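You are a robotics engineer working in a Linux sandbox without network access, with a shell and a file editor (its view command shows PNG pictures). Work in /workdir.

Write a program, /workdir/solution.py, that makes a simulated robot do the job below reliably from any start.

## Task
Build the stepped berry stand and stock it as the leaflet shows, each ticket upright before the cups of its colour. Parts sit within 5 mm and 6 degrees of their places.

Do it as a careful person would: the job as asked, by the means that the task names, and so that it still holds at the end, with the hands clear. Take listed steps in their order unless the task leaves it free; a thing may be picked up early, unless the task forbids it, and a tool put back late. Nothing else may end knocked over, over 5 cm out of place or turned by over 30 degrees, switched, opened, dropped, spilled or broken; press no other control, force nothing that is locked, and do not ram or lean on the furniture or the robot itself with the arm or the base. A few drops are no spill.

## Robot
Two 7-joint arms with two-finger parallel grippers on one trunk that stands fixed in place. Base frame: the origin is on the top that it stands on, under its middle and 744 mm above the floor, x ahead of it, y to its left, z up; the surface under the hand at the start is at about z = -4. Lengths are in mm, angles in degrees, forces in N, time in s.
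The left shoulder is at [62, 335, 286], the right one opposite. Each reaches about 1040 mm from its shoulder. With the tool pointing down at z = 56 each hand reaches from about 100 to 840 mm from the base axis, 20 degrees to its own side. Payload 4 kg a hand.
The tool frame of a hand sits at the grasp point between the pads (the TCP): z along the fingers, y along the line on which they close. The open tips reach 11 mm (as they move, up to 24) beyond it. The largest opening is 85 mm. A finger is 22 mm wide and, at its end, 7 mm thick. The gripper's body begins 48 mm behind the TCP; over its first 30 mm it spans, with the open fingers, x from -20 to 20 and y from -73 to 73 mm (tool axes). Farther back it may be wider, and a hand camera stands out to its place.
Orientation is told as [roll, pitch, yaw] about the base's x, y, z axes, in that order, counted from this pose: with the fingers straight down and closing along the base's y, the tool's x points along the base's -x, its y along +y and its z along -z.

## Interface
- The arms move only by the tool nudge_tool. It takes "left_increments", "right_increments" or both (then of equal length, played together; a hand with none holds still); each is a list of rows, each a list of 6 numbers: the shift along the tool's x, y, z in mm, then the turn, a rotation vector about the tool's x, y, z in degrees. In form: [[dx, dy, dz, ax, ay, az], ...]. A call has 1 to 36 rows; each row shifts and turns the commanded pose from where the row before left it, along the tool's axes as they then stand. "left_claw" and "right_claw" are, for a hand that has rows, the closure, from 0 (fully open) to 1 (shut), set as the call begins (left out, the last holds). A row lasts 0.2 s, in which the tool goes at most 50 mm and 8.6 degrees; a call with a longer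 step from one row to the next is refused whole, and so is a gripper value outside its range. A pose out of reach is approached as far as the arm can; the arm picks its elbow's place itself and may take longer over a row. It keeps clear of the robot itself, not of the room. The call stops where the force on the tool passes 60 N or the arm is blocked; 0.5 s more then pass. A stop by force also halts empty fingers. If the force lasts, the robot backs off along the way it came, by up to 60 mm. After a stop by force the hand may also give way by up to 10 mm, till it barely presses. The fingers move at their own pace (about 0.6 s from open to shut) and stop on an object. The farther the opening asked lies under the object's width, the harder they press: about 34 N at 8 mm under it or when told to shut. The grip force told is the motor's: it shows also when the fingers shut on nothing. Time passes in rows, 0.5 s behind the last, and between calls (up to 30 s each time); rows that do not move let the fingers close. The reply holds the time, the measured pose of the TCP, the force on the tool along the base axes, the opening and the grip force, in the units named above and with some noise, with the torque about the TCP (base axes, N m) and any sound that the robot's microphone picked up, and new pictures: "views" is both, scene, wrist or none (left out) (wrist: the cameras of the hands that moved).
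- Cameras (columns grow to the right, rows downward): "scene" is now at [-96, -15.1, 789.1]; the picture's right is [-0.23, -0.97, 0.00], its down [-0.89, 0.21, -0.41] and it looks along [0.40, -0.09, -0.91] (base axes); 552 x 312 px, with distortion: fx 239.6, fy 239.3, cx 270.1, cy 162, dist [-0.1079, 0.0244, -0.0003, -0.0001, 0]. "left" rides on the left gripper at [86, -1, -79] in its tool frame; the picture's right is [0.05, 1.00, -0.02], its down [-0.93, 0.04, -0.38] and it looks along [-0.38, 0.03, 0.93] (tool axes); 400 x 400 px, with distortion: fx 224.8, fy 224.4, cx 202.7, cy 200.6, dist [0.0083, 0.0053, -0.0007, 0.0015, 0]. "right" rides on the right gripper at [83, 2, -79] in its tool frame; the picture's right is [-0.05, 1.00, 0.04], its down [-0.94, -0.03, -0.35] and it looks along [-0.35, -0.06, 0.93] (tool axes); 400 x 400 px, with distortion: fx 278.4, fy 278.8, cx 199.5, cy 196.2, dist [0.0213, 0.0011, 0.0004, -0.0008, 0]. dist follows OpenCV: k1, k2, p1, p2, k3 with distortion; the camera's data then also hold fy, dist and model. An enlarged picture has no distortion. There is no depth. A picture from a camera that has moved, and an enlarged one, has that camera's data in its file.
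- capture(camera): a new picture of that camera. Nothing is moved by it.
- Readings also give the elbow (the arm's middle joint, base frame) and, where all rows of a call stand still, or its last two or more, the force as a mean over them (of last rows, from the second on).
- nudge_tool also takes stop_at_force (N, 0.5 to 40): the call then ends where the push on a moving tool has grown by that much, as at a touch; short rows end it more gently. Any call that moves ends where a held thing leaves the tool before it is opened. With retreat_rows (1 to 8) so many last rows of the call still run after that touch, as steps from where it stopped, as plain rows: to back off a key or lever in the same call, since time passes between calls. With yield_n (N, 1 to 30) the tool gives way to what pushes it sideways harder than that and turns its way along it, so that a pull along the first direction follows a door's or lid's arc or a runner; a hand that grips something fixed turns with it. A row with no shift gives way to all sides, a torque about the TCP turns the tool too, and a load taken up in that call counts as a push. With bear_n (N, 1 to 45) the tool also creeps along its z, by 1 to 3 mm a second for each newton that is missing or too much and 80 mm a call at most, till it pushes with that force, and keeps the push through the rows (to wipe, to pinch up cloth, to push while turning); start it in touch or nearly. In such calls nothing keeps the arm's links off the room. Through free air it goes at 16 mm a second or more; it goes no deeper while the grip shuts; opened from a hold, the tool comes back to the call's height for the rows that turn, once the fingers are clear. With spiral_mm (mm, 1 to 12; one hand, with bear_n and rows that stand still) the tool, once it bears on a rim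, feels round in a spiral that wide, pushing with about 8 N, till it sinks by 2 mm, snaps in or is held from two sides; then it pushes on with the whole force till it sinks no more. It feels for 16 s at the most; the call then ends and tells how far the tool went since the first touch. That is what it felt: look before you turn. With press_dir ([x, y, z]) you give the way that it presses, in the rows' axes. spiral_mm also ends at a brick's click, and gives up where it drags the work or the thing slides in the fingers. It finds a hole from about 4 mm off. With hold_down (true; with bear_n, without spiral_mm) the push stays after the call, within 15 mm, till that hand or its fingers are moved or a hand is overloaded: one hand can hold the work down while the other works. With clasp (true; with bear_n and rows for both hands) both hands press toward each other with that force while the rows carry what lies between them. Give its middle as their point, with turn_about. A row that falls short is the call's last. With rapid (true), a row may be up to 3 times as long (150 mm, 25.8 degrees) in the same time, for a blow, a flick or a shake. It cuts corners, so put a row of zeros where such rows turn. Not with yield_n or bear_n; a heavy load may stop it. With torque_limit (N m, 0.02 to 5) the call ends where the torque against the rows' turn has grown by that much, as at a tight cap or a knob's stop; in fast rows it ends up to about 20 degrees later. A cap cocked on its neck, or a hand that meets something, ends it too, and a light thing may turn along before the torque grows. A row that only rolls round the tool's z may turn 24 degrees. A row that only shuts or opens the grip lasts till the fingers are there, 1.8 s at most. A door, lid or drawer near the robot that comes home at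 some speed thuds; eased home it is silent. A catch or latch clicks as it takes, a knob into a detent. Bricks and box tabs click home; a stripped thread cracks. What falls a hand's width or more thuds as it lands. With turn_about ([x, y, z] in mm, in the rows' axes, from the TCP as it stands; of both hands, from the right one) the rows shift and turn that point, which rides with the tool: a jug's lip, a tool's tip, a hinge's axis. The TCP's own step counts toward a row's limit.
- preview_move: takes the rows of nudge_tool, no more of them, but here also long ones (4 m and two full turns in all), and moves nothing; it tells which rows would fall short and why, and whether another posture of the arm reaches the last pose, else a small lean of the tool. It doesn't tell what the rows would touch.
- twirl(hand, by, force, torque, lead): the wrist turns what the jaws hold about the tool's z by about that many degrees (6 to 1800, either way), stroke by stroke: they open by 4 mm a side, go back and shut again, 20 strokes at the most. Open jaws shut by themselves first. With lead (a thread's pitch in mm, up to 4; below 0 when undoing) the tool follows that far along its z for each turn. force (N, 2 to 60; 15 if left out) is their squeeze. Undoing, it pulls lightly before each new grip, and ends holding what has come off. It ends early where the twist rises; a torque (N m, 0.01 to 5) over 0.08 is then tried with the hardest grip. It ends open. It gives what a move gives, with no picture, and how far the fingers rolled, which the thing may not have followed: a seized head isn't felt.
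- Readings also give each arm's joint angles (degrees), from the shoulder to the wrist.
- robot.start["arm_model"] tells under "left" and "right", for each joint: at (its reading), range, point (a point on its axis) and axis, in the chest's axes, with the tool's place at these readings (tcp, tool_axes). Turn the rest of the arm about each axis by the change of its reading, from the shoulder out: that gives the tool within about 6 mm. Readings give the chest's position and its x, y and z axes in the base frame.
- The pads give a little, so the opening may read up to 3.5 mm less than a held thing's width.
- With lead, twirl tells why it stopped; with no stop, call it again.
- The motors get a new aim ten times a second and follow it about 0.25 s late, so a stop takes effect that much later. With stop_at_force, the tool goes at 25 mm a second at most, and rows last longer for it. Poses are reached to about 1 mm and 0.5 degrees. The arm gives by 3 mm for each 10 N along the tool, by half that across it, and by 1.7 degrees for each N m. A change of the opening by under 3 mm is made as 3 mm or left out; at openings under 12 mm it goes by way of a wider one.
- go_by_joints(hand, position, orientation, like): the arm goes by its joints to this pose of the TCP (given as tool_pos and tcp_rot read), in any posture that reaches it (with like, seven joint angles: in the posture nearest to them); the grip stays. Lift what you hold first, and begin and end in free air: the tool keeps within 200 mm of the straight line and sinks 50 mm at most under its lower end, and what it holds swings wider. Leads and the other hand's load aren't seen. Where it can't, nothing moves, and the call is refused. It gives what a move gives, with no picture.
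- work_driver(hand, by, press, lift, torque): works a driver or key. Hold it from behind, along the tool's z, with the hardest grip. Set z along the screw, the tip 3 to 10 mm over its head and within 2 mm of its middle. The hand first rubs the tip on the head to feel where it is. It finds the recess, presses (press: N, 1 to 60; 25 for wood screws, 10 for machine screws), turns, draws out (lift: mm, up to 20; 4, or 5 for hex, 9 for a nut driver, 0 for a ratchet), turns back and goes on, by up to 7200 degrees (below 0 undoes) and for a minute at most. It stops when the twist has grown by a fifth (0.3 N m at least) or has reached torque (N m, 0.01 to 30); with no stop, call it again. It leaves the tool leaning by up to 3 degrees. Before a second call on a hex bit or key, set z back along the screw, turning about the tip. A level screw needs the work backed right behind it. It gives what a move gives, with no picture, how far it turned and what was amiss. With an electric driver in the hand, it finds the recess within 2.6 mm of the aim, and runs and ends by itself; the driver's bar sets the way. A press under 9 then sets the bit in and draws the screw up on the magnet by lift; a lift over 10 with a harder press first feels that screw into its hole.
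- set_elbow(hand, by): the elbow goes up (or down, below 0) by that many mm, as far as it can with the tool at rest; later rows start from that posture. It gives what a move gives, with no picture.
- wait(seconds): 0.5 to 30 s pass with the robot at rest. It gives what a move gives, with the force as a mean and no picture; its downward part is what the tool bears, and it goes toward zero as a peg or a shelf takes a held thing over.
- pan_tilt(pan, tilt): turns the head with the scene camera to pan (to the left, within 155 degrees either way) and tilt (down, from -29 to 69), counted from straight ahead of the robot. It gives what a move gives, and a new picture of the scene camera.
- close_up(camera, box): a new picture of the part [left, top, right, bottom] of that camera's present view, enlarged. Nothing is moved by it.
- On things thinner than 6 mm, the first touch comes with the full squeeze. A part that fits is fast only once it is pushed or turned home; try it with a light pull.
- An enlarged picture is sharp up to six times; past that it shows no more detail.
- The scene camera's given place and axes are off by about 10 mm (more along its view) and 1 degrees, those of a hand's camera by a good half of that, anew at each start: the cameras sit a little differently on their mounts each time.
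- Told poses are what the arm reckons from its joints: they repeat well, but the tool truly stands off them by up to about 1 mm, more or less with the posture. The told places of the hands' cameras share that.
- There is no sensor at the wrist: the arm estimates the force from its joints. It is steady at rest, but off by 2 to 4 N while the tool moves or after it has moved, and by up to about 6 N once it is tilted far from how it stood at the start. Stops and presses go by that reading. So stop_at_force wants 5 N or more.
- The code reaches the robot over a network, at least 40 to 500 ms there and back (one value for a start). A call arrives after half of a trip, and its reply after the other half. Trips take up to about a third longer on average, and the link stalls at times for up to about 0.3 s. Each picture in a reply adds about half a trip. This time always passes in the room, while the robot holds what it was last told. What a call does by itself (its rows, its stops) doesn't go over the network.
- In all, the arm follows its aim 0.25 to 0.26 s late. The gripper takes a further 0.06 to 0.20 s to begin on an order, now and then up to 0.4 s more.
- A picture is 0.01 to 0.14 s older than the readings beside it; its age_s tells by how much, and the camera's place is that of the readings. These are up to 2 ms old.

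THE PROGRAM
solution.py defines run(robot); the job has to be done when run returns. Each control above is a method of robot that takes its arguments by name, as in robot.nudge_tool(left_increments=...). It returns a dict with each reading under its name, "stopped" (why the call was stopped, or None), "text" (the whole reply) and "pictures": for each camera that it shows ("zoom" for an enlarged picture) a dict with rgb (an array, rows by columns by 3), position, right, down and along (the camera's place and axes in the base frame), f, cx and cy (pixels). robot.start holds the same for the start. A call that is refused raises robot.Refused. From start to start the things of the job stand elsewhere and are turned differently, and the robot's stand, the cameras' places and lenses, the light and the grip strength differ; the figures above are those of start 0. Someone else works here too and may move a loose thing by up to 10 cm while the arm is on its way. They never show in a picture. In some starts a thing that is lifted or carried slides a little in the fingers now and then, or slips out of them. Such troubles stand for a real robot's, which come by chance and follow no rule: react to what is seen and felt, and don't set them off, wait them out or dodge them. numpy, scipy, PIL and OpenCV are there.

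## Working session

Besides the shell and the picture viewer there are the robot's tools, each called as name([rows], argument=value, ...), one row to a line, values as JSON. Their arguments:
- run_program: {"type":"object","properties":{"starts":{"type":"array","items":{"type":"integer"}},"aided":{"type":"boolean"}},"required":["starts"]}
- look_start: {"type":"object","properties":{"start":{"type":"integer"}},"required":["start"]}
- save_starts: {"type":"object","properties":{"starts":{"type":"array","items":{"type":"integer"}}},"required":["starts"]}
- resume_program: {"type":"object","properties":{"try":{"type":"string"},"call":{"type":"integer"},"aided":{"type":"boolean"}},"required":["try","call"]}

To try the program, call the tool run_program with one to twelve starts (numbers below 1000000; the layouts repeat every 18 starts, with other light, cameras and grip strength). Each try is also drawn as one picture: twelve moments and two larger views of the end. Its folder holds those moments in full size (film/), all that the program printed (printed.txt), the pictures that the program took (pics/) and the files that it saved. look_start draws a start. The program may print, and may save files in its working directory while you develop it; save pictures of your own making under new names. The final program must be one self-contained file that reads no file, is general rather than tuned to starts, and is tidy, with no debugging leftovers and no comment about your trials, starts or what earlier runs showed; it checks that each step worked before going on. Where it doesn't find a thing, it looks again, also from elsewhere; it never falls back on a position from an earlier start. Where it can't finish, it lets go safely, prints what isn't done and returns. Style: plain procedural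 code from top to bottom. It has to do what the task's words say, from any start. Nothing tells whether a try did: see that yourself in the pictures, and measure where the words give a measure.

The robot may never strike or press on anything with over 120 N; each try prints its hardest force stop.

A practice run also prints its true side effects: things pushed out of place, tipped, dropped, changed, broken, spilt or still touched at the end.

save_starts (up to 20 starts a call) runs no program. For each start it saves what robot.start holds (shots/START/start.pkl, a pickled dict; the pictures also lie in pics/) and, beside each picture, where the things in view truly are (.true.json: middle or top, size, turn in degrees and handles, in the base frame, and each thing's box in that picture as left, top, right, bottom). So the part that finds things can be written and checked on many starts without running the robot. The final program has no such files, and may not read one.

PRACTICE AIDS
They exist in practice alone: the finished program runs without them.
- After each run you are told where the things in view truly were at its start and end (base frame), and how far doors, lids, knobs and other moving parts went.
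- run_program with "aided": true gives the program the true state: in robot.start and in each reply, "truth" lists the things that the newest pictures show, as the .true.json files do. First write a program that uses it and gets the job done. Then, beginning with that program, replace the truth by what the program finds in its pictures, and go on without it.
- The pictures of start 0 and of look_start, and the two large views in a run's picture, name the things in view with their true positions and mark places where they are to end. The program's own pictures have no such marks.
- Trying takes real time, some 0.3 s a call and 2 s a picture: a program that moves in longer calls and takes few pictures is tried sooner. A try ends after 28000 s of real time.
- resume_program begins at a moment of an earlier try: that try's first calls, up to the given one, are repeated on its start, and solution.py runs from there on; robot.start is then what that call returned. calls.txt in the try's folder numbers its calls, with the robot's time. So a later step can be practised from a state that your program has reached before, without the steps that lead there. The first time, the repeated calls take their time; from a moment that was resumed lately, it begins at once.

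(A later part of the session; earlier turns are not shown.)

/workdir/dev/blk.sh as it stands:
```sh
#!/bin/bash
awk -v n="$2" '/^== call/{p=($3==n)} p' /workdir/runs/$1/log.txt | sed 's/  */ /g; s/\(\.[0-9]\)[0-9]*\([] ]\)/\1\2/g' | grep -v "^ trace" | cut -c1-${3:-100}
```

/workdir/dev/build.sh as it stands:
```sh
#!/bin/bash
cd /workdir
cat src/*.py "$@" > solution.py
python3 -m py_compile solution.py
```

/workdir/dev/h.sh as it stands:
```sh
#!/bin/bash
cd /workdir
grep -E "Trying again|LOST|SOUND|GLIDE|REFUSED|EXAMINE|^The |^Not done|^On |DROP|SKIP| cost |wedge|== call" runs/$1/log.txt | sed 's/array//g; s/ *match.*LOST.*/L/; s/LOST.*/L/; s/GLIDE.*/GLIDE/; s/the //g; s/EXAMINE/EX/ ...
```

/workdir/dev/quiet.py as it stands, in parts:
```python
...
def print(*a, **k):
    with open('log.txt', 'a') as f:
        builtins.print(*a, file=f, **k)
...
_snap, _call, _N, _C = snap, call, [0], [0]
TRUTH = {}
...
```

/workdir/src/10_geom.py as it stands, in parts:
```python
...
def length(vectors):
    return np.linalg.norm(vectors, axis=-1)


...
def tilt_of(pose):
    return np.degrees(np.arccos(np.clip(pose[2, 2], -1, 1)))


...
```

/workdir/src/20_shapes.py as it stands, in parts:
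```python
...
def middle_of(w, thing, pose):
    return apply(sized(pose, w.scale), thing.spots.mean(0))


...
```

```bash
cd /workdir && sed -n 760,830p runs/067_start123457/calls.txt | cut -c1-260
```

```text
760 1221.1 s close_up
761 1223.8 s nudge_tool
762 1224.0 s close_up
763 1225.7 s nudge_tool
764 1226.9 s nudge_tool
765 1228.1 s nudge_tool
766 1229.2 s nudge_tool
767 1230.4 s nudge_tool
768 1231.6 s nudge_tool
769 1232.8 s nudge_tool
770 1234.2 s nudge_tool
771 1235.5 s nudge_tool
772 1236.8 s nudge_tool
773 1238.0 s nudge_tool
774 1239.2 s nudge_tool
775 1240.4 s nudge_tool
776 1241.5 s nudge_tool
777 1242.8 s nudge_tool
778 1244.0 s nudge_tool
779 1245.0 s nudge_tool
780 1246.2 s nudge_tool
781 1247.5 s nudge_tool
782 1248.4 s nudge_tool
783 1249.7 s nudge_tool
784 1250.9 s nudge_tool
785 1252.2 s wait
786 1253.4 s wait
787 1254.7 s wait
788 1256.1 s wait
789 1257.3 s wait
790 1258.6 s wait
791 1259.9 s wait
792 1261.3 s wait
793 1262.6 s wait
794 1263.9 s wait
795 1265.2 s wait
796 1266.5 s wait
797 1267.7 s wait
798 1269.0 s wait
799 1269.3 s close_up
800 1271.7 s nudge_tool
801 1272.0 s close_up
802 1273.5 s wait
803 1274.7 s wait
804 1276.0 s wait
805 1277.3 s wait
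806 1278.6 s wait
807 1279.9 s wait
808 1281.5 s wait
809 1284.2 s nudge_tool
810 1284.5 s close_up
811 1288.6 s go_by_joints
812 1289.9 s wait
813 1290.3 s close_up
814 1290.7 s close_up
815 1293.5 s nudge_tool
816 1293.8 s close_up
817 1295.3 s nudge_tool
818 1296.4 s nudge_tool
819 1298.4 s nudge_tool
820 1298.7 s close_up
821 1300.7 s nudge_tool
822 1302.9 s nudge_tool
823 1304.5 s nudge_tool
824 1304.8 s close_up
825 1312.0 s go_by_joints
826 1313.3 s wait
827 1318.1 s go_by_joints
828 1319.4 s wait
829 1319.7 s close_up
830 1321.8 s nudge_tool
```

```bash
cd /workdir && cat > dev/x_tr.py <<'E'

_check_hold = check_hold
def check_hold(w, hand):
    thing = w.held[hand]
    v = _check_hold(w, hand)
    if thing.kind == 'cup' and 'last' in TRUTH:
        m = middle_of(w, thing, thing.pose)
        c = [t for t in TRUTH['last'] if 'cup' in t['name'] and 'centre' in t]
        if c:
            t = min(c, key=lambda t: length(np.array(t['centre']) - m))
            print('   [%d] TRUE' % _C[0], np.array(t['centre']) - m, 'tilt', t.get('tilt'), 'est', round(tilt_of(thing.pose), 1), 'F', w.reading[hand + '_wrist_force'])
    return v
E
dev/build.sh dev/quiet.py dev/x_tr.py
```

```text
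(no output)
```

run_program(starts=[123457,2003,2007], aided=true)

```text
start 123457: the program ran to its end; ended at 3250 s after 1525 calls; force stops 0; side effects: none; picture: runs/068_start123457/film.png
truly, at the start (base frame, mm): grooved plinth middle [400.0, -39.0, 11.0], turned -88.0 degrees; stepped side middle [440.0, 339.0, 55.0], turned 72.0 degrees; stepped side middle [486.0, 324.0, 55.0], turned 72.0 degrees; cup tread middle [87.0, 125.0, 1.0], turned -78.0 degrees; cup tread middle [216.0, 244.0, 1.0], turned -80.0 degrees; cup tread middle [315.0, 301.0, 1.0], turned -83.0 degrees; cranberry cup middle [283.0, -502.0, 26.0], turned 87.0 degrees; cranberry cup middle [636.0, -374.0, 26.0], turned 28.0 degrees; cranberry cup middle [118.0, -199.0, 26.0], turned -89.0 degrees; cranberry ticket middle [493.0, -316.0, 17.0], turned -90.0 degrees; blueberry cup middle [596.0, -258.0, 26.0], turned -68.0 degrees; blueberry cup middle [197.0, -109.0, 26.0], turned 110.0 degrees; blueberry cup middle [414.0, -437.0, 26.0], turned 80.0 degrees; blueberry ticket middle [493.0, -245.0, 17.0], turned -90.0 degrees; gooseberry cup middle [340.0, -253.0, 26.0], turned 63.0 degrees; gooseberry cup middle [345.0, -407.0, 26.0], turned 144.0 degrees
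truly, at the end (base frame, mm): grooved plinth middle [421.0, -40.0, 11.0], turned -91.0 degrees; stepped side middle [429.0, -160.0, 55.0], turned -1.0 degrees; stepped side middle [435.0, 79.0, 55.0], turned -1.0 degrees; cup tread middle [432.0, -42.0, 71.0], turned -91.0 degrees; cup tread middle [211.0, 120.0, 1.0], turned 90.0 degrees; cup tread middle [368.0, -39.0, 40.0], turned -91.0 degrees; cranberry cup middle [369.0, 31.0, 70.0], turned 96.0 degrees; cranberry cup middle [424.0, 22.0, 96.0], turned -51.0 degrees; cranberry cup middle [118.0, -199.0, 26.0], turned -89.0 degrees; cranberry ticket middle [493.0, -316.0, 17.0], turned -90.0 degrees; blueberry cup middle [596.0, -258.0, 26.0], turned -68.0 degrees; blueberry cup middle [197.0, -109.0, 26.0], turned 110.0 degrees; blueberry cup middle [414.0, -437.0, 26.0], turned 80.0 degrees; blueberry ticket middle [493.0, -245.0, 17.0], turned -90.0 degrees; gooseberry cup middle [340.0, -253.0, 26.0], turned 63.0 degrees; gooseberry cup middle [345.0, -407.0, 26.0], turned 144.0 degrees

start 2003: the program ran to its end; ended at 1390 s after 973 calls; force stops 0; side effects: none; picture: runs/068_start2003/film.png
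truly, at the start (base frame, mm): grooved plinth middle [353.0, -22.0, 16.0], turned -77.0 degrees; stepped side middle [435.0, 386.0, 59.0], turned 91.0 degrees; stepped side middle [482.0, 387.0, 59.0], turned 91.0 degrees; cup tread middle [71.0, 203.0, 6.0], turned -170.0 degrees; cup tread middle [271.0, 281.0, 6.0], turned -79.0 degrees; cup tread middle [340.0, 320.0, 6.0], turned -77.0 degrees; cranberry cup middle [235.0, -433.0, 31.0], turned 126.0 degrees; cranberry cup middle [353.0, -447.0, 31.0], turned -79.0 degrees; cranberry cup middle [154.0, -322.0, 31.0], turned 87.0 degrees; cranberry ticket middle [519.0, -263.0, 22.0], turned -77.0 degrees; blueberry cup middle [409.0, -261.0, 31.0], turned -163.0 degrees; blueberry cup middle [628.0, -278.0, 31.0], turned 86.0 degrees; blueberry cup middle [133.0, -131.0, 31.0], turned -124.0 degrees; blueberry ticket middle [503.0, -196.0, 22.0], turned -77.0 degrees; gooseberry cup middle [330.0, -306.0, 31.0], turned 16.0 degrees; gooseberry cup middle [240.0, -220.0, 31.0], turned -133.0 degrees
truly, at the end (base frame, mm): grooved plinth middle [353.0, -22.0, 16.0], turned -77.0 degrees; stepped side middle [339.0, 94.0, 59.0], turned 13.0 degrees; stepped side middle [388.0, -133.0, 59.0], turned 13.0 degrees; cup tread middle [423.0, -7.0, 104.0], turned 102.0 degrees; cup tread middle [304.0, -33.0, 44.0], turned -77.0 degrees; cup tread middle [364.0, -19.0, 74.0], turned -78.0 degrees; cranberry cup middle [348.0, 48.0, 103.0], turned -122.0 degrees; cranberry cup middle [289.0, 36.0, 73.0], turned -46.0 degrees; cranberry cup middle [408.0, 60.0, 133.0], turned 49.0 degrees; cranberry ticket middle [239.0, 23.0, 39.0], turned -78.0 degrees; blueberry cup middle [363.0, -19.0, 103.0], turned 18.0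 degrees; blueberry cup middle [423.0, -5.0, 133.0], turned 87.0 degrees; blueberry cup middle [303.0, -32.0, 73.0], turned 127.0 degrees; blueberry ticket middle [254.0, -45.0, 39.0], turned 102.0 degrees; gooseberry cup middle [439.0, -74.0, 133.0], turned 39.0 degrees; gooseberry cup middle [318.0, -101.0, 73.0], turned 110.0 degrees

start 2007: the program ran to its end; ended at 1423 s after 1014 calls; force stops 0; side effects: none; picture: runs/068_start2007/film.png
truly, at the start (base frame, mm): grooved plinth middle [294.0, 150.0, 14.0], turned -90.0 degrees; stepped side middle [496.0, 464.0, 61.0], turned 102.0 degrees; stepped side middle [545.0, 474.0, 61.0], turned 102.0 degrees; cup tread middle [118.0, 518.0, 4.0], turned -139.0 degrees; cup tread middle [286.0, 525.0, 4.0], turned -93.0 degrees; cup tread middle [387.0, 523.0, 4.0], turned -99.0 degrees; cranberry cup middle [123.0, 87.0, 30.0], turned -117.0 degrees; cranberry cup middle [217.0, -112.0, 30.0], turned -162.0 degrees; cranberry cup middle [567.0, -165.0, 30.0], turned -98.0 degrees; cranberry ticket middle [416.0, -132.0, 21.0], turned -91.0 degrees; blueberry cup middle [307.0, -75.0, 30.0], turned -162.0 degrees; blueberry cup middle [530.0, -277.0, 30.0], turned -33.0 degrees; blueberry cup middle [212.0, -281.0, 30.0], turned -98.0 degrees; blueberry ticket middle [417.0, -58.0, 21.0], turned 89.0 degrees; gooseberry cup middle [247.0, -216.0, 30.0], turned -10.0 degrees; gooseberry cup middle [524.0, -39.0, 30.0], turned -6.0 degrees
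truly, at the end (base frame, mm): grooved plinth middle [293.0, 150.0, 14.0], turned -90.0 degrees; stepped side middle [306.0, 274.0, 61.0], turned 0.0 degrees; stepped side middle [303.0, 26.0, 61.0], turned 0.0 degrees; cup tread middle [371.0, 149.0, 109.0], turned 89.0 degrees; cup tread middle [305.0, 149.0, 77.0], turned 90.0 degrees; cup tread middle [238.0, 151.0, 45.0], turned 90.0 degrees; cranberry cup middle [372.0, 223.0, 140.0], turned -171.0 degrees; cranberry cup middle [239.0, 225.0, 76.0], turned 178.0 degrees; cranberry cup middle [306.0, 225.0, 108.0], turned -179.0 degrees; cranberry ticket middle [184.0, 226.0, 39.0], turned -91.0 degrees; blueberry cup middle [304.0, 149.0, 108.0], turned 50.0 degrees; blueberry cup middle [238.0, 150.0, 76.0], turned 133.0 degrees; blueberry cup middle [371.0, 150.0, 140.0], turned -168.0 degrees; blueberry ticket middle [184.0, 152.0, 40.0], turned 90.0 degrees; gooseberry cup middle [371.0, 75.0, 140.0], turned -31.0 degrees; gooseberry cup middle [303.0, 76.0, 108.0], turned -48.0 degrees
```

```bash
cd /workdir && dev/h.sh 068_start123457 | cut -c1-700
```

```text
@ 78|side left cost 4 lean 0 [485 323 -1]|
@ 107|side left cost 0 lean 0 [440 339 -1]|
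@ 135|tread right cost 0 lean 0 [315 300 -5]|
@ 164|tread right cost 0 lean 0 [ 88 124 -5]|
@ 190|tread right cost 0 lean 0 [216 243 -5]|
@ 217|red cup right cost 2 lean 24 [ 282 -499 -5]| slid 2 wedge 3 2 3 False|
@ 288|red cup right cost 2 lean 24 [ 635 -371 -5]| slid 2 wedge 3 2 2 False|T:red cup is not in its seat.|
@ 368| EX red cup (([416.75, 35.31, 105]), 19) 0.91|red cup left cost 2 lean 5 [427 35 74]| slid 21 wedge 3 2 2 True| slid 21 wedge 3 2 3 True|T:fingers did not get hold of red cup.|
@ 473| EX red cup (([420.23, 34.55, 105]), 19) 0.85|red cup left cost 8 lean 42 [431 34 74]| slid 19 wedge 2 1 3 True| slid 18 wedge 2 1 2 True|T:fingers did not get hold of red cup.|
@ 586|The red cup has left its seat.| EX red cup (([424.65, 32.65, 105]), 17) 0.85| EX red cup (([362.77, 32.15, 70 ]), 1) 0.85|red cup left cost 2 lean 7 [434 33 74]| slid 15 wedge 1 0 6 True| slid 15 wedge 1 0 5 True|T:fingers did not get hold of red cup.|
@ 707| EX red cup (([427.69, 30 , 105]), 18) 0.86|red cup left cost 11 lean 6 [437 30 74]| slid 2 wedge 1 0 5 False| slid 19 wedge 2 1 3 True|T:fingers did not get hold of red cup.|
@ 846| EX red cup (([432.54, 28.08, 105]), 21) 0.87|red cup right cost 11 lean 26 [444 28 75]| slid 2 wedge 1 1 0 False| slid 1 wedge 2 1 1 False|T:fingers did not get hold of red cup.|
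@ 993|The tread has left its seat.|The tread has left its seat.|The tread has left its seat.| EX tread (([369.55, -38.74, 47]), 0) 0.74| EX tread (([497.15, -41.01, 110]), 1) 0.93| EX tread (([369.57, -38.73, 47]), 1) 0.75| EX tread (([369.62, -38.57, 47]), 0) 0.77| EX tread (([368 , -38.34, 37]), 175) 0.79| EX tread (([434.01, -41.17, 78 ]), 0) 0.75| EX tread (([369.61, -38.73, 47]), 0) 0.76| EX tread (([369.73, -38.73, 47]), 0) 0.76| EX tread (([433.54, -41.03, 78]), 0) 0.76| EX tread (([369.52, -38 , 47]), 1) 0.77| EX tread False 0.0| EX tread (([369.57, -38.75, 47 ]), 1) 0.74| EX tread (([433.53, -41 , 79]), 1) 0.73| EX tread (([368.63, -38.29, 37]), 174) 0.78| EX tread (([434 , -41.23, 
@ 1429| plinth 0.25T:stand was not found again.|
@ 1443| plinth 0.28T:stand was not found again.|
@ 1454| plinth 0.25T:stand was not found again.|
@ 1465| plinth 0.27T:stand was not found again.|
@ 1476| plinth 0.23T:stand was not found again.|
@ 1487| plinth 0.52T:stand was not found again.|
@ 1498| plinth 0.29T:stand was not found again.|Not done: tread, tread, tread, red cup, red cup, red cup, blue cup, blue cup, blue cup, green cup, green cup, |
```

View /workdir/runs/068_start123457/film.png

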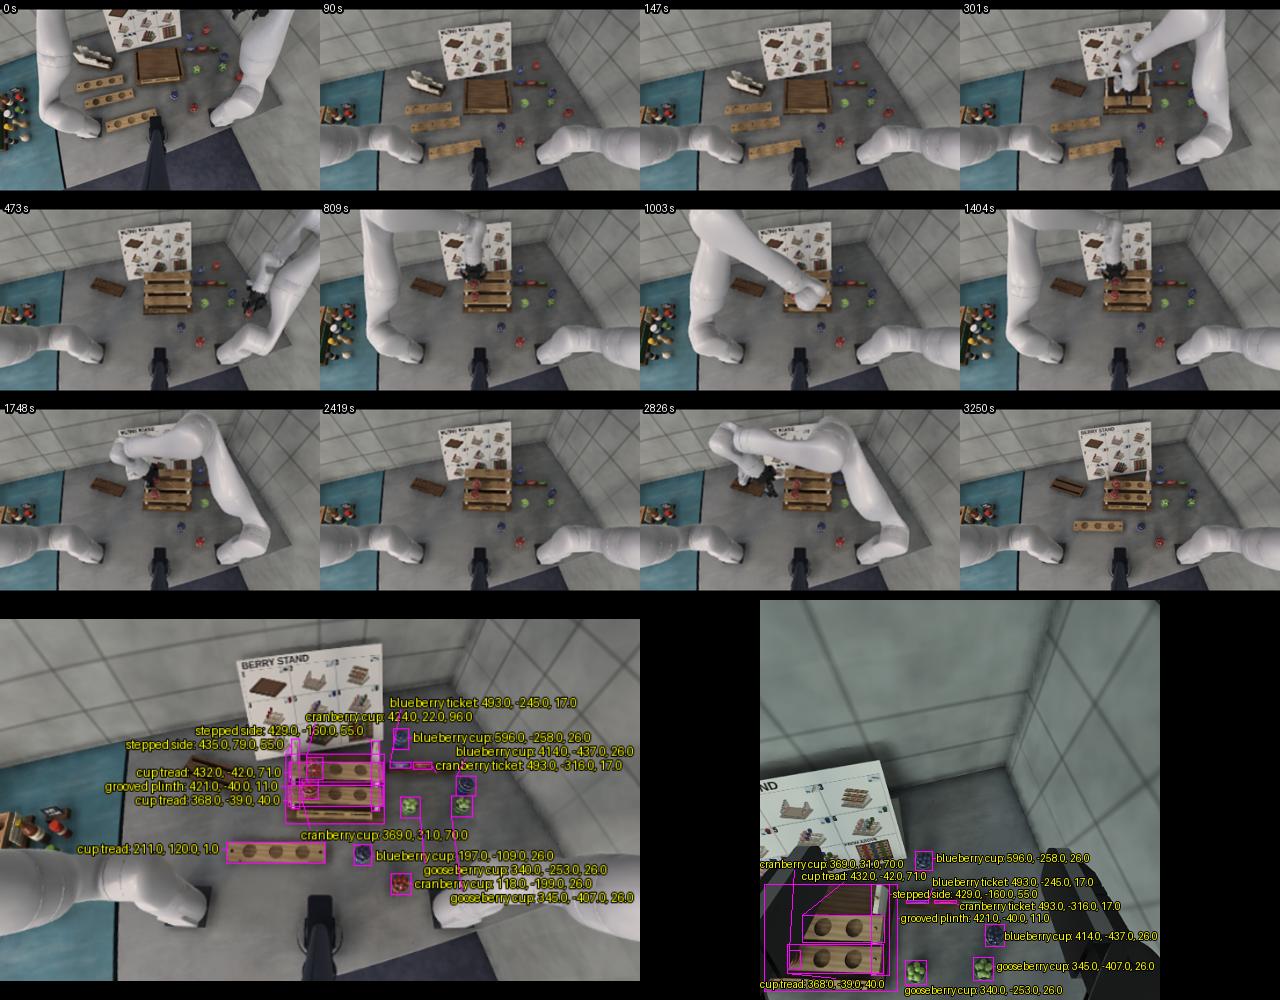

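```bash
cd /workdir && dev/blk.sh 068_start123457 217 160; dev/blk.sh 068_start123457 288 160; awk '/^== call/{p=($3==368)} p' runs/068_start123457/log.txt | cut -c1-400
```

```text
== call 217 clock 404.2 cpu 25
red cup right cost 2.4 lean 24 [ 282.7 -499.0 -5.5]
 loose [-0.5 -3.1 0.0 0. ] 0.73
 loose [-0.2 -0.0 0.0 0. ] 0.68
 loose [-0.4 0.0 0.0 -0. ] 0.54
 slid 2.8 wedge 3.3 2.6 3.5 False
 match 0.9 held [-0.4 -0. -0.4 -0. 1.5 -0. ] 43.7 2.4
 [264] TRUE [ 1.8 0.3 -0.9] tilt 0 est 1.4 F [-0.2, -0.9, -1.0]
 match 0.9 held [ 0.3 0. 0.0 0. -2.5 0.0] 43.7 2.1
 [273] TRUE [ 2.5 0.3 -1.7] tilt 0 est 1.1 F [-0.7, -1.1, -0.4]
 match 0.8 held [-0.0 -0. -0.0 -0. 0.5 -0. ] 43.7 2.6
 [277] TRUE [ 3.4 -0.9 -1.7] tilt 1 est 0.5 F [1.0, 0.0, -0.3]
 watch [-0.5 -1.8 0.0] 0.8 726
 stand [-0.2 0.3 1.1 -0.0] 0.82
 match 0.8 held [ 0.1 -0. -1.1 0. -1. 0. ] 43.7 2.2
 [280] TRUE [ 2.8 -0.4 -2.1 ] tilt 0 est 1.1 F [1.3, 0.0, 1.8]
 stand [-0.1 -0.3 1.1 0.0] 0.7
 match 0.7 held [-0.2 0. 1.1 -0. 1.5 -0. ] 43.7 2.9
 [284] TRUE [ 2.8 -0.5 -0.9] tilt 0 est 1.4 F [0.0, -1.8, 4.5]
 in [ 0.6 -0.2 -0.2 -0.0 -1.4 -0.1]
 stand [-0.2 0.5 1.5 -0.2] 0.85
 seat red cup [ 0.5 -0.4 0.2 0.5 -0.2 -0.0] 0.7 96
== call 288 clock 510.5 cpu 28
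red cup right cost 2.3 lean 24 [ 635.8 -371.6 -5.5]
 loose [ 0.1 -3.6 0.0 -0. ] 0.74
 loose [-0.8 -0.5 0.0 -0. ] 0.73
 loose [-0.1 0.2 0.0 -0. ] 0.64
 slid 2.3 wedge 3.2 2.6 2.8 False
 match 0.9 held [-0.4 0. -0.9 -0. -0. 0. ] 43.3 1.9
 [343] TRUE [ 1.4 3.5 -1.2] tilt 0 est 0.2 F [-0.1, 1.6, 0.2]
 match 0.8 held [ 0.3 -0. 0.9 0. 0.5 0. ] 43.3 1.9
 [353] TRUE [ 1.8 4.3 -1.1] tilt 1 est 0.9 F [-1.1, -0.4, -1.5]
 match 0.7 held [ 0.1 0. -1.1 -0. -1. -0.0] 43.3 1.8
 [357] TRUE [ 4.1 0.7 -0.7] tilt 1 est 1.1 F [0.2, -1.2, -1.4]
 watch [-0.0 0.0 -0.0] 0.8 821
 stand [-0.2 0.6 0.9 -0.1 ] 0.83
 match 0.7 held [-0.7 -0. 1.2 0.0 2. 0.0] 43.3 1.7
 [360] TRUE [4.4 0.5 0.2] tilt 1 est 1.8 F [0.1, 0.5, -0.1]
 stand [-0.1 0.6 1.2 0.0] 0.74
 match 0.2 held [ 0. 0. 0. 0. 0. -0.] 43.3 2.7
 [364] TRUE [7.5 0.6 1.7] tilt 19 est 0.4 F [-1.4, -1.8, 3.1]
 in [-1.3 -0.2 0.3 0. 0.4 -0.0]
 stand [ 0.4 1.4 -1.3 0.2] 0.31
 seat red cup [ 12.0 13.7 8.5 18.5 -7.0 -60.1] 0.8 84
Trying again: the red cup is not in its seat.
== call 368 clock 630.7 cpu 30
  SEEK red cup scene (array([409.11,  34.6 , 115.79]), 21) 1.0
  EXAMINE red cup (array([416.75,  35.31, 105.47]), 19) 0.91
red cup left cost 2.5 lean 5 [427.46  35.81  74.84]
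  loose [-0.32 -0.18  0.01  0.04] 0.89
  loose [-0.02 -0.14 -0.01 -0.59] 0.88
  loose [-0.26 -0.07 -0.01 -0.23] 0.79
  trace 0.3 -0.35 -0/-0.4/0.1 0/0.0/0.2 2/0.0/0.1 2/0.0/1.1 6/0.0/1.8 6/0.4/1.4 7/0.4/1.9 8/0.4/2.5 8/0.4/2.4 10/0.4/2.8
  slid 21.6  wedge 3.4 2.6 2.8 True
  loose [-0.18 -1.06 -0.33 -0.32] 0.86
  loose [-0.16 -0.04 -0.01 -0.37] 0.77
  trace -0.06 -0.39 -0/-0.4/0.0 -0/-0.4/0.0 1/0.0/0.4 3/0.0/0.8 4/0.0/1.5 6/0.0/1.4 7/0.4/2.8 8/0.4/2.0 8/0.4/2.4 9/0.4/3.0 9/0.4/3.0 11/0.8/3.3
  slid 21.3  wedge 3.0 2.2 3.3 True
Trying again: the fingers did not get hold of the red cup.
```

```bash
cd /workdir && dev/h.sh 068_start2003 | cut -c1-400 | tail -12; echo; dev/h.sh 068_start2007 | cut -c1-400 | tail -14; cat dev/off.py
```

```text
@ 226|red cup right cost 2 lean 24 [ 352 -445 -0]| slid 2 wedge 3 2 5 False|
@ 286|red cup left cost 3 lean 24 [ 234 -432 -0]| slid 3 wedge 2 1 4 False|
@ 349|red cup left cost 6 lean 24 [ 154 -321 -0]| slid 1 wedge 2 1 4 False|
@ 419|blue cup left cost 3 lean 24 [ 133 -130 -0 ]| slid 2 wedge 2 1 4 False|
@ 493|blue cup left cost 3 lean 24 [ 408 -260 -0]| slid 2 wedge 2 1 2 False|
@ 579|blue cup left cost 2 lean 24 [ 626 -276 -0]| slid 2 wedge 2 2 4 False|
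@ 637|green cup left cost 3 lean 24 [ 240 -220 -0]| slid 3 wedge 2 1 4 False|
@ 717|green cup left cost 3 lean 24 [531 -9 -0]| slid 2 wedge 2 1 3 False|
@ 801|green cup left cost 2 lean 24 [ 330 -306 -0]| slid 3 wedge 2 1 4 False|
@ 872|red ticket right cost 5 lean 24 [ 518 -261 3]|
@ 901|blue ticket right cost 5 lean 12 [ 502 -195 3]|
@ 929|green ticket left cost 5 lean 24 [ 534 -329 3]|The stand is built and stocked.|

@ 171|tread left cost 2 lean 12 [285 525 -2]|
@ 199|tread left cost 6 lean 24 [117 519 -2]|
@ 226|red cup right cost 3 lean 24 [ 215 -111 -2]| slid 2 wedge 3 2 2 False|
@ 307|red cup right cost 2 lean 24 [ 566 -164 -2]| slid 2 wedge 3 2 1 False|
@ 405|red cup right cost 2 lean 24 [121 88 -2 ]| slid 2 wedge 4 2 2 False|
@ 486|blue cup right cost 2 lean 24 [ 529 -275 -2 ]| slid 3 wedge 4 3 1 False|
@ 563|blue cup right cost 2 lean 24 [305 -73 -2]| slid 2 wedge 4 2 2 False|
@ 631|blue cup left cost 2 lean 24 [ 211 -280 -2 ]| slid 2 wedge 4 2 1 False|
@ 708|green cup right cost 3 lean 24 [461 37 -2]| slid 2 wedge 4 2 2 False|
@ 776|green cup right cost 2 lean 24 [523 -37 -2]| slid 1 wedge 4 3 2 False|
@ 852|green cup left cost 2 lean 24 [ 247 -215 -2]| slid 2 wedge 4 2 3 False|
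@ 913|red ticket right cost 4 lean 12 [ 415 -131 1]|
@ 942|blue ticket right cost 4 lean 12 [416 -57 1]|
@ 971|green ticket right cost 4 lean 12 [ 413 -204 1]|The stand is built and stocked.|
import sys,pickle;sys.path.insert(0,'/workdir')
import solution as S
from solution import *
np.set_printoptions(precision=2,suppress=True,linewidth=200)
def world(st):
    return SimpleNamespace(reading=st,arms={h:read_arm(st,h) for h in HANDS},correction={c:np.zeros(7) for c in HANDS+('scene',)},scale=1.0,things=[])
def mkview(w,p):
    P=shift(*p['position']);P[:3,:3]=Rotation.from_matrix(np.array([p['right'],p['down'],p['along']]).T).as_matrix()
    w.reading=p['read']
    return SimpleNamespace(camera=p['cam'],pose=P,focal=p['f'],middle=np.array([p['cx'],p['cy']]),image=p['rgb'].astype(np.float32),robot=np.vstack([arm_blocks(w,h) for h in HANDS]+[mast_blocks()]))
def draw(w,v,things,k=2):
    im=cv2.resize(np.clip(v.image,0,255).astype(np.uint8),None,fx=k,fy=k,interpolation=cv2.INTER_CUBIC)
    for t in things:
        e=visible_edges(w,v,t,t.pose)
        for u in project(lens_of(w,v)@sized(t.pose,w.scale),e[:,:3]):
            cv2.circle(im,tuple(int(round(x)) for x in ((u+.5)*k-.5)*8),7,(0,255,255),-1,cv2.LINE_AA,3)
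    return im
def sheet(ims,cols,out='/workdir/pics/a.png'):
    h=max(i.shape[0] for i in ims);wd=max(i.shape[1] for i in ims)
    W=np.zeros((h*((len(ims)+cols-1)//cols),wd*cols,3),np.uint8)
    for i,im in enumerate(ims): W[i//cols*h:i//cols*h+im.shape[0],i%cols*wd:i%cols*wd+im.shape[1]]=im
    cv2.imwrite(out,W[...,::-1])
COL={'cran':'red','blue':'blue','goos':'green'}
def from_truth(t):
    k=t['name'].split()[-1]
    return new_thing(k,shift(*t['centre'][:2],t['foot_top_z'][0])@turn(Z,t['yaw']),COL.get(t['name'][:4]))
def flat(x): return twist([x[0],x[1],x[2],0,0,x[3]])
import glob,os,time
def rundir(r): return sorted(glob.glob(f'/workdir/runs/{r}*'))[-1]
def calls(r): return sorted(int(os.path.basename(f)[1:5]) for f in glob.glob(rundir(r)+'/v*.pkl'))
_shape={}
def loadv(r,n):
    v,d=pickle.load(open(rundir(r)+'/v%04d.pkl'%n,'rb'))
    v=SimpleNamespace(**v);v.image=cv2.imdecode(v.image,1).astype(np.float32);w=SimpleNamespace(**d)
    for t in w.things:
        if t.name not in _shape: _shape[t.name]=new_thing(t.kind,None,t.colour)
        for k in('edges','spots','core','blocks'): setattr(t,k,getattr(_shape[t.name],k))
    w.plinth=w.things[0];w.held={h:None if i is None else w.things[i] for h,i in w.held.items()}
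    for h in HANDS:
        if w.held[h]: w.held[h].pose=tool_of(w,h)@w.hold[h]
    return w,v
def show(r,ns,cols=4,k=1,marks=True):
    ims=[]
    for n in ns:
        w,v=loadv(r,n);im=draw(w,v,[t for t in w.things if t.pose is not None and marks],k).copy()
        cv2.putText(im,str(n),(2,14),0,.5,(255,255,0));ims.append(im)
    sheet(ims,cols)
import builtins; print = S.print = builtins.print
def checkpoints(r): return sorted(int(os.path.basename(f)[1:5]) for f in glob.glob(rundir(r)+'/w*.pkl'))
def loadw(r,n=None):
    w=SimpleNamespace(**pickle.load(open(rundir(r)+'/w%04d.pkl'%(n if n and n>0 else checkpoints(r)[n or 0]),'rb')))
    for t in w.things:
        f=new_thing(t.kind,None,t.colour)
        for k,x in vars(f).items():
            if k in('edges','spots','core','blocks','misses') or not hasattr(t,k): setattr(t,k,x)
    return w
def chainplan(w,t,goals):
    t0=time.time();out=[];G=grips(w,t)
    for i in range(4):
        p=plan_fetch(w,[t],G,goals);d=p and gap(p.target,goals[0])[0]<1
        if not p:
            p=plan_shove(w,t)
            if not p: out.append('FAIL');break
            out.append('shove %s %d %s'%(p.hand[0],round(180-tilt_of(p.tool)),np.round(p.stroke[:2]))); t.pose=shift(*p.stroke)@t.pose; continue
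        out.append('%s w%d %d>%d %s'%(p.hand[0],p.grip.width,round(180-tilt_of(p.tool)),round(180-tilt_of(p.target@p.grip.pose)),'seat' if d else 'slot' if any(gap(p.target,s)[0]<1 for s in free_slots(w,t)) else 't%d'%round(tilt_of(p.target))))
        if d: break
        t.pose=p.target
    return ' | '.join(out),round(time.time()-t0)
def small(r,ns,cols=5,px=330,only=True,out='/workdir/pics/a.png'):
    ims=[]
    for n in ns:
        rr=r
        if isinstance(n,tuple): rr,n=n
        w,v=loadv(rr,n);held=[t for t in w.held.values() if t]
        im=draw(w,v,held if held and only else [t for t in w.things if t.pose is not None and t.colour],1)
        im=cv2.resize(im,(px,int(px*im.shape[0]/im.shape[1])),interpolation=cv2.INTER_AREA); im=(255*(im/255)**0.7).astype(np.uint8)
        cv2.putText(im,str(n),(2,14),0,.5,(255,255,0));ims.append(im)
    sheet(ims,cols,out)
```

```bash
cd /workdir && awk '/^== call/{exit} {print}' runs/068_start123457/log.txt | cut -c1-220; cat src/60_survey.py src/30_see.py
```

```text
strength 39.5
strength 39.9
strength 39.8
strength 40.1
strength 40.3
strength 39.5
calibrated {'left': array([ 4.89,  0.08,  3.7 ,  0.04, -0.05,  0.35,  0.11]), 'right': array([4.54, 0.18, 5.15, 0.13, 0.16, 0.59, 0.06]), 'scene': array([  4.77,  -4.51, -14.24,  -0.41,   0.58,  -0.61,  -0.05])} [0.98 0.
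  tread 1.0  tread 1.0  tread 1.0  side 0.84  side 0.81  red cup 0.92  green cup 0.9  blue cup 0.94  red cup 0.89  green cup 0.83  blue cup 0.89  red cup 0.85  green cup 0.0  blue cup 0.83  red ticket 1.0  green ticket 1
leaflet ['red', 'blue', 'green'] [22 21] [np.float64(39.53178267045455), np.float64(39.55193536931818), np.float64(35.17684659090909)]
# ---------------------------------------------------------------- getting to know the table

def look_at(w, hand, point, distance, spin=None, lean=0.0):
    """A view of the point from a hand's camera, with the tool turned about as wished."""
    spins, leans = (values.ravel() for values in np.meshgrid(np.arange(-180, 180, 15), np.arange(-40, 41, 10)))
    tools = turn(Z, spins) @ turn(Y, leans) @ DOWN
    tools[:, :3, 3] = point - tools[:, :3, :3] @ apply(w.mount[hand], distance * Z)
    visit(w, hand, tools, ((leans - lean) / 15) ** 2 + (0 if spin is None else (wrap(spins - spin) / 30) ** 2))
    return snap(w, hand)


def close_views(w, point, distance, stances):
    """Views of the point from the nearer hand, for each spin (from the arm's direction) and lean within its reach."""
    hand, views = HANDS[bool(point[1] < 0)], []
    facing = bearing(*(point - w.arms[hand].shoulder)[:2]) + 180
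    for spin, lean in stances:
        try:
            travel(w, other_hand(hand), PARKED)
            views.append(look_at(w, hand, point, distance, None if spin is None else facing + spin, lean))
        except Trouble as trouble:
            print(f"One view is left out: {trouble}.")
            back_off(w, hand)
    return views


def plinth_views(w, hand):
    """Views of the plinth from several sides and at several slants."""
    middle = w.plinth.pose[:3, 3]
    facing = bearing(*(middle - w.arms[hand].shoulder)[:2]) + 180
    views = []
    for spin, lean, distance, aside in ((-90, -15, 390, 0), (-45, 20, 330, 0), (0, 0, 460, 110), (0, 0, 290, 0),
                                        (0, 0, 400, -110), (45, 20, 400, 0), (90, -15, 340, 0)):
        try:
            views.append(look_at(w, hand, middle + apply(turn(Z, facing), aside * Y), distance, facing + spin, lean))
        except Trouble as trouble:
            print(f"One view of the plinth is left out: {trouble}.")
            back_off(w, hand)
    if len(views) < 3:
        raise Trouble(f"the {hand} camera could not be calibrated")
    table = np.median([table_colour(w, view) for view in views], 0)
    w.balance[hand] = w.balance[hand] * table.mean() / table
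    return views


def calibrate(w, views):
    """Fits the cameras' mountings together with the plinth's place, height and size."""
    spread = np.r_[np.tile([6, 6, 6, 0.6, 0.6, 0.6, 0.3], 2), 10, 10, 15, 1, 1, 1, 0.3, 15, 15, 8, 1.5, 0.04]
    pose, scale, total = w.plinth.pose, w.scale, np.zeros(len(spread))

    def placed(v):
        return pose @ twist([*v[21:24], 0, 0, v[24]])

    def matrices(v):
        plinth = sized(placed(v), scale * (1 + v[25]))
        return [lens(view, v[7 * CAMERAS.index(view.camera):]) @ plinth for view in views]

    for reaches in ([30, 24, 18, 12, 8, 5], [5, 3, 2, 2, 2]):
        sights = [(view, visible_edges(w, view, w.plinth, w.plinth.pose)) for view in views]
        total, _, shares = fit(sights, matrices, spread, reaches, total)
        w.correction = dict(zip(CAMERAS, total[:21].reshape(3, 7)))
        w.plinth.pose, w.scale = placed(total), scale * (1 + total[25])
    w.table = w.plinth.pose[2, 3]
    print("calibrated", w.correction, shares, w.plinth.pose[:3, 3], yaw_of(w.plinth.pose), w.scale * 288)  # DEV
    if shares.min() < 0.5 or shares.mean() < 0.75:
        raise Trouble("the views of the plinth do not agree")


def patrol(w, view, near):
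    """Points from which to look the table over: first those near the given one and hidden in the scene view."""
    points = apply(w.top.frame, grid(np.add(w.top.low, [100, 120]), w.top.high, 240, 0))
    points = points[~hidden(points, eye_of(w, view), w.room["leaflet"], 0)]
    shown = [open_to(w, view, point + circle(0, 0, 0, 80)).mean() for point in points]
    return points[np.argsort(shown + length(points - near) / 400)]


def find_parts(w, view):
    """Finds the parts in a scene view, and with the hands' cameras where that fails."""
    missing = find_missing(w, view)
    kin = [thing.pose[:3, 3] for thing in w.things if thing.pose is not None and thing.kind in " ".join(missing)]
    for point in patrol(w, view, np.mean(kin or [np.zeros(3)], 0)):
        for close in close_views(w, point, 460, [(None, 0)] if missing else []):
            missing = find_missing(w, close)
            print("looked", point, missing)  # DEV


def read_leaflet(w):
    """The colours of the three columns, left to right, from the leaflet's last panel."""
    panel = grid([LEAFLET.width * 0.16, 0], [LEAFLET.width * 0.5, LEAFLET.height * 0.32], 1, 0)
    points = apply(w.leaflet, panel)
    for attempt in range(3):
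        close = close_views(w, points.mean(0), 300 + 60 * attempt, [(None, 0)] if attempt else [])
        view = close[0] if close else snap_at(w, "scene", points)
        shown = ~hidden(points, eye_of(w, view), part_blocks(w, ()), 4)
        pixels, across = project(lens_of(w, view), points), (panel[:, 0] - panel[0, 0]).round().astype(int)
        paints = {colour: sample(paint_map(w, view, colour), pixels) * shown for colour in COLOURS}
        counts = {colour: ndimage.uniform_filter1d(np.bincount(across, paints[colour]), 11) for colour in COLOURS}
        order = sorted(counts, key=lambda colour: counts[colour].argmax())
        pitches = np.diff([counts[colour].argmax() for colour in order])
        print("leaflet", order, pitches, [c.max() for c in counts.values()])  # DEV
        if min(count.max() for count in counts.values()) > 12 and pitches.min() > 0.6 * pitches.max():
            return order
    raise Trouble("the leaflet could not be read")


def measure_strength(w, hand):
    """Shuts the empty fingers a few times; the highest force counts."""
    for opening in (20, 20, 85):
        w.strength = max(w.strength, nudge(w, hand, np.zeros((8, 6)), 0)[hand + "_grip_force"])
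        print("strength", w.reading[hand + "_grip_force"])  # DEV
        set_fingers(w, hand, opening)


def begin_afresh(w):
    """Nothing is known but that the robot stands on the table; the hands keep high above it."""
    w.correction, w.table, w.scale = dict.fromkeys(CAMERAS, np.zeros(7)), -4.0, 1.0
    w.room = {"unseen": block([-400, -1500, 0], [1500, 1500, 130])}
    w.plinth = new_thing("plinth")
    w.things = [w.plinth] + [new_thing(kind) for kind in 3 * ["tread"] + 2 * ["side"]]
    w.things += [new_thing(kind, colour=colour) for kind in 3 * ["cup"] + ["ticket"] for colour in COLOURS]


def survey(w):
    """Measures the room and the cameras, finds the parts and reads the leaflet; tells whether that worked."""
    for pan, tilt in ((0, 58), (-14, 54), (14, 54), (0, 48), (0, 64)):
        begin_afresh(w)
        try:
            clear_hands(w)
            turn_head(w, pan, tilt)
            views = [balanced(w, panorama(w))]
            turns = turn(Z, np.arange(0, 360, 4))
            w.plinth.pose, w.scale = find_and_size(w, views[0], w.plinth, [100, -480], [620, 480], turns)
            find_room(w, views[0])
            for hand in HANDS:
                measure_strength(w, hand)
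                views += plinth_views(w, hand)
                travel(w, hand, PARKED)
            calibrate(w, views)
            w.plinth.anchor = w.plinth.pose
            find_room(w, views[0])
            find_parts(w, views[0])
            w.columns = read_leaflet(w)
            del w.room["unseen"]
            return True
        except Trouble as trouble:
            print(f"Looking again: {trouble}.")
    return False


# ---------------------------------------------------------------- fitting shapes to pictures

def lens(view, correction):
    """Matrix from the base frame to pixels; the correction is shift, turn and change of focal length in percent."""
    focal = view.focal * (1 + correction[6] / 100)
    inner = np.array([[focal, 0, view.middle[0], 0], [0, focal, view.middle[1], 0], [0, 0, 1, 0], [0, 0, 0, 1]])
    return inner @ inverse(view.pose @ twist(correction))


def lens_of(w, view):
    return lens(view, w.correction[view.camera])


def eye_of(w, view):
    return (view.pose @ twist(w.correction[view.camera]))[:3, 3]


def project(matrix, points):
    seen = apply(matrix, points)
    return seen[..., :2] / np.maximum(seen[..., 2:], 1e-3) - 1e6 * (seen[..., 2:] < 10)


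def in_picture(view, pixels, border=3):
    return ((pixels > border) & (pixels < np.array(view.image.shape[1::-1]) - 1 - border)).all(-1)


def sample(image, pixels):
    flat = np.clip(pixels, -9, 9999).astype(np.float32).reshape(-1, 2)
    padded = np.resize(flat, (len(flat) // 1024 + 1, 1024, 2))
    values = cv2.remap(image, padded, None, cv2.INTER_LINEAR, borderMode=cv2.BORDER_REPLICATE)
    return values.reshape(-1, *image.shape[2:])[:len(flat)].reshape(*pixels.shape[:-1], *image.shape[2:])


def hidden(points, eye, blocks, margin):
    """Which points have a block between them and the eye."""
    behind = np.zeros(len(points), bool)
    for first in range(0, len(points) * bool(len(blocks)), 2000):
        start = within_blocks(points[first:first + 2000], blocks)
        way = within_blocks(eye, blocks) - start + 1e-9
        half = blocks[:, 12:15] + blocks[:, 15:] + margin
        a, b = (-half - start) / way, (half - start) / way
        enters, leaves = np.minimum(a, b).max(-1), np.maximum(a, b).min(-1)
        behind[first:first + 2000] = (np.maximum(enters, 0) < np.minimum(leaves, 0.9)).any(-1)
    return behind


def visible_edges(w, view, thing, pose):
    """The edge samples that the view should show: the thing's outline, or its face's where a thin part lies flat."""
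    eye, placed = eye_of(w, view), sized(pose, w.scale)
    own_eye = apply(inverse(placed), eye)
    rays = unit(own_eye - thing.edges[:, :3])
    along, inner, outer = np.einsum("ni,nji->jn", rays, thing.edges[:, 3:12].reshape(-1, 3, 3))
    outline = np.abs(thing.edges[:, 7]) > 0.99 if lies_flat(thing, pose) else outer <= 0
    edges = thing.edges[outline & (inner > 0) & (np.abs(along) < 0.96) & (thing.edges[:, 2] >= thing.sunk)]
    edges = edges[in_picture(view, project(lens_of(w, view) @ placed, edges[:, :3]))]
    points = apply(placed, edges[:, :3])
    return edges[~(hidden(edges[:, :3], own_eye, thing.core, -0.15) | hidden(points, eye, view.robot, 1.5)
                   | hidden(points, eye, part_blocks(w, [thing]), -0.3))]


def edge_pixels(matrix, edges):
    """Pixels of edge samples and the directions from them into their faces."""
    pixels = project(matrix, edges[:, :3])
    along = unit(project(matrix, edges[:, :3] + 0.2 * edges[:, 3:6]) - pixels)
    return pixels, along[..., ::-1] * [1, -1]


def find_steps(view, pixels, inward, tints, reach):
    """Offset and strength of the colour step nearest to each expected edge point."""
    offsets = np.arange(-reach - 3, reach + 3.01, 0.5)
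    sideways = inward[:, None, None, ::-1] * [1, -1] * np.array([-1.5, -0.5, 0.5, 1.5])[:, None]
    across = pixels[:, None, None] + inward[:, None, None] * offsets[:, None, None]
    colours = sample(view.image, across + sideways).mean(2)
    slope = ndimage.gaussian_filter1d((colours * tints[:, None]).sum(-1), 1.8, axis=1, order=1) * 2
    slope /= colours.mean((1, 2))[:, None] + 15
    before, middle, after = slope[:, 4:-6], slope[:, 5:-5], slope[:, 6:-4]
    peaks = np.where((middle >= before) & (middle > after), np.maximum(middle, 0), 0)
    best = np.arange(len(pixels)), np.argmax(peaks / (1 + (offsets[5:-5] / reach) ** 2), 1)
    fine = 0.25 * (after[best] - before[best]) / np.maximum(2 * middle[best] - before[best] - after[best], 1e-9)
    return offsets[5:-5][best[1]] + np.clip(fine, -0.25, 0.25), peaks[best]


def fit(sights, matrices, spread, reaches, guess=0.0):
    """Finds the unknowns that lay edge samples on the pictures' edges.

    sights pairs views with samples, matrices(unknowns) gives each pair's projection and spread says how far
    the unknowns may stray from zero. Returns them, their uncertainty and the share of samples found per pair.
    """
    spread = np.asarray(spread, float)
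    values = guess + np.zeros(len(spread))
    for reach in reaches:
        found, weights = [], []
        for (view, edges), matrix in zip(sights, matrices(values)):
            pixels, inward = edge_pixels(matrix, edges)
            offset, strength = find_steps(view, pixels, inward, edges[:, 12:], reach)
            found.append((edges[:, :3], pixels + inward * offset[:, None], inward))
            weights.append(np.clip((strength - 0.008) / 0.05, 0, 1))
        weights = np.concatenate(weights)

        def misses(unknowns):
            return np.concatenate([((project(matrix, points) - pixels) * inward).sum(1)
                                   for (points, pixels, inward), matrix in zip(found, matrices(unknowns))])

        miss = misses(values)
        rates = np.stack([misses(values + 0.001 * step) - miss for step in np.diag(spread)], 1) / 0.001
        for tolerance in reach * np.array([0.8, 0.5, 0.3, 0.25]):
            weighted = rates.T * (weights / (1 + (miss / tolerance) ** 2) ** 2 / (3 * tolerance) ** 2)
            doubt = np.linalg.inv(weighted @ rates + np.eye(len(spread)))
            step = -doubt @ (weighted @ miss + values / spread)
            values, miss = values + step * spread, miss + rates @ step
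    good = np.split((np.abs(miss) < 1.2) & (weights > 0.1), np.cumsum([len(edges) for _, edges in sights])[:-1])
    return values, np.sqrt(np.diag(doubt)) * spread, np.array([hits.mean() for hits in good])
```

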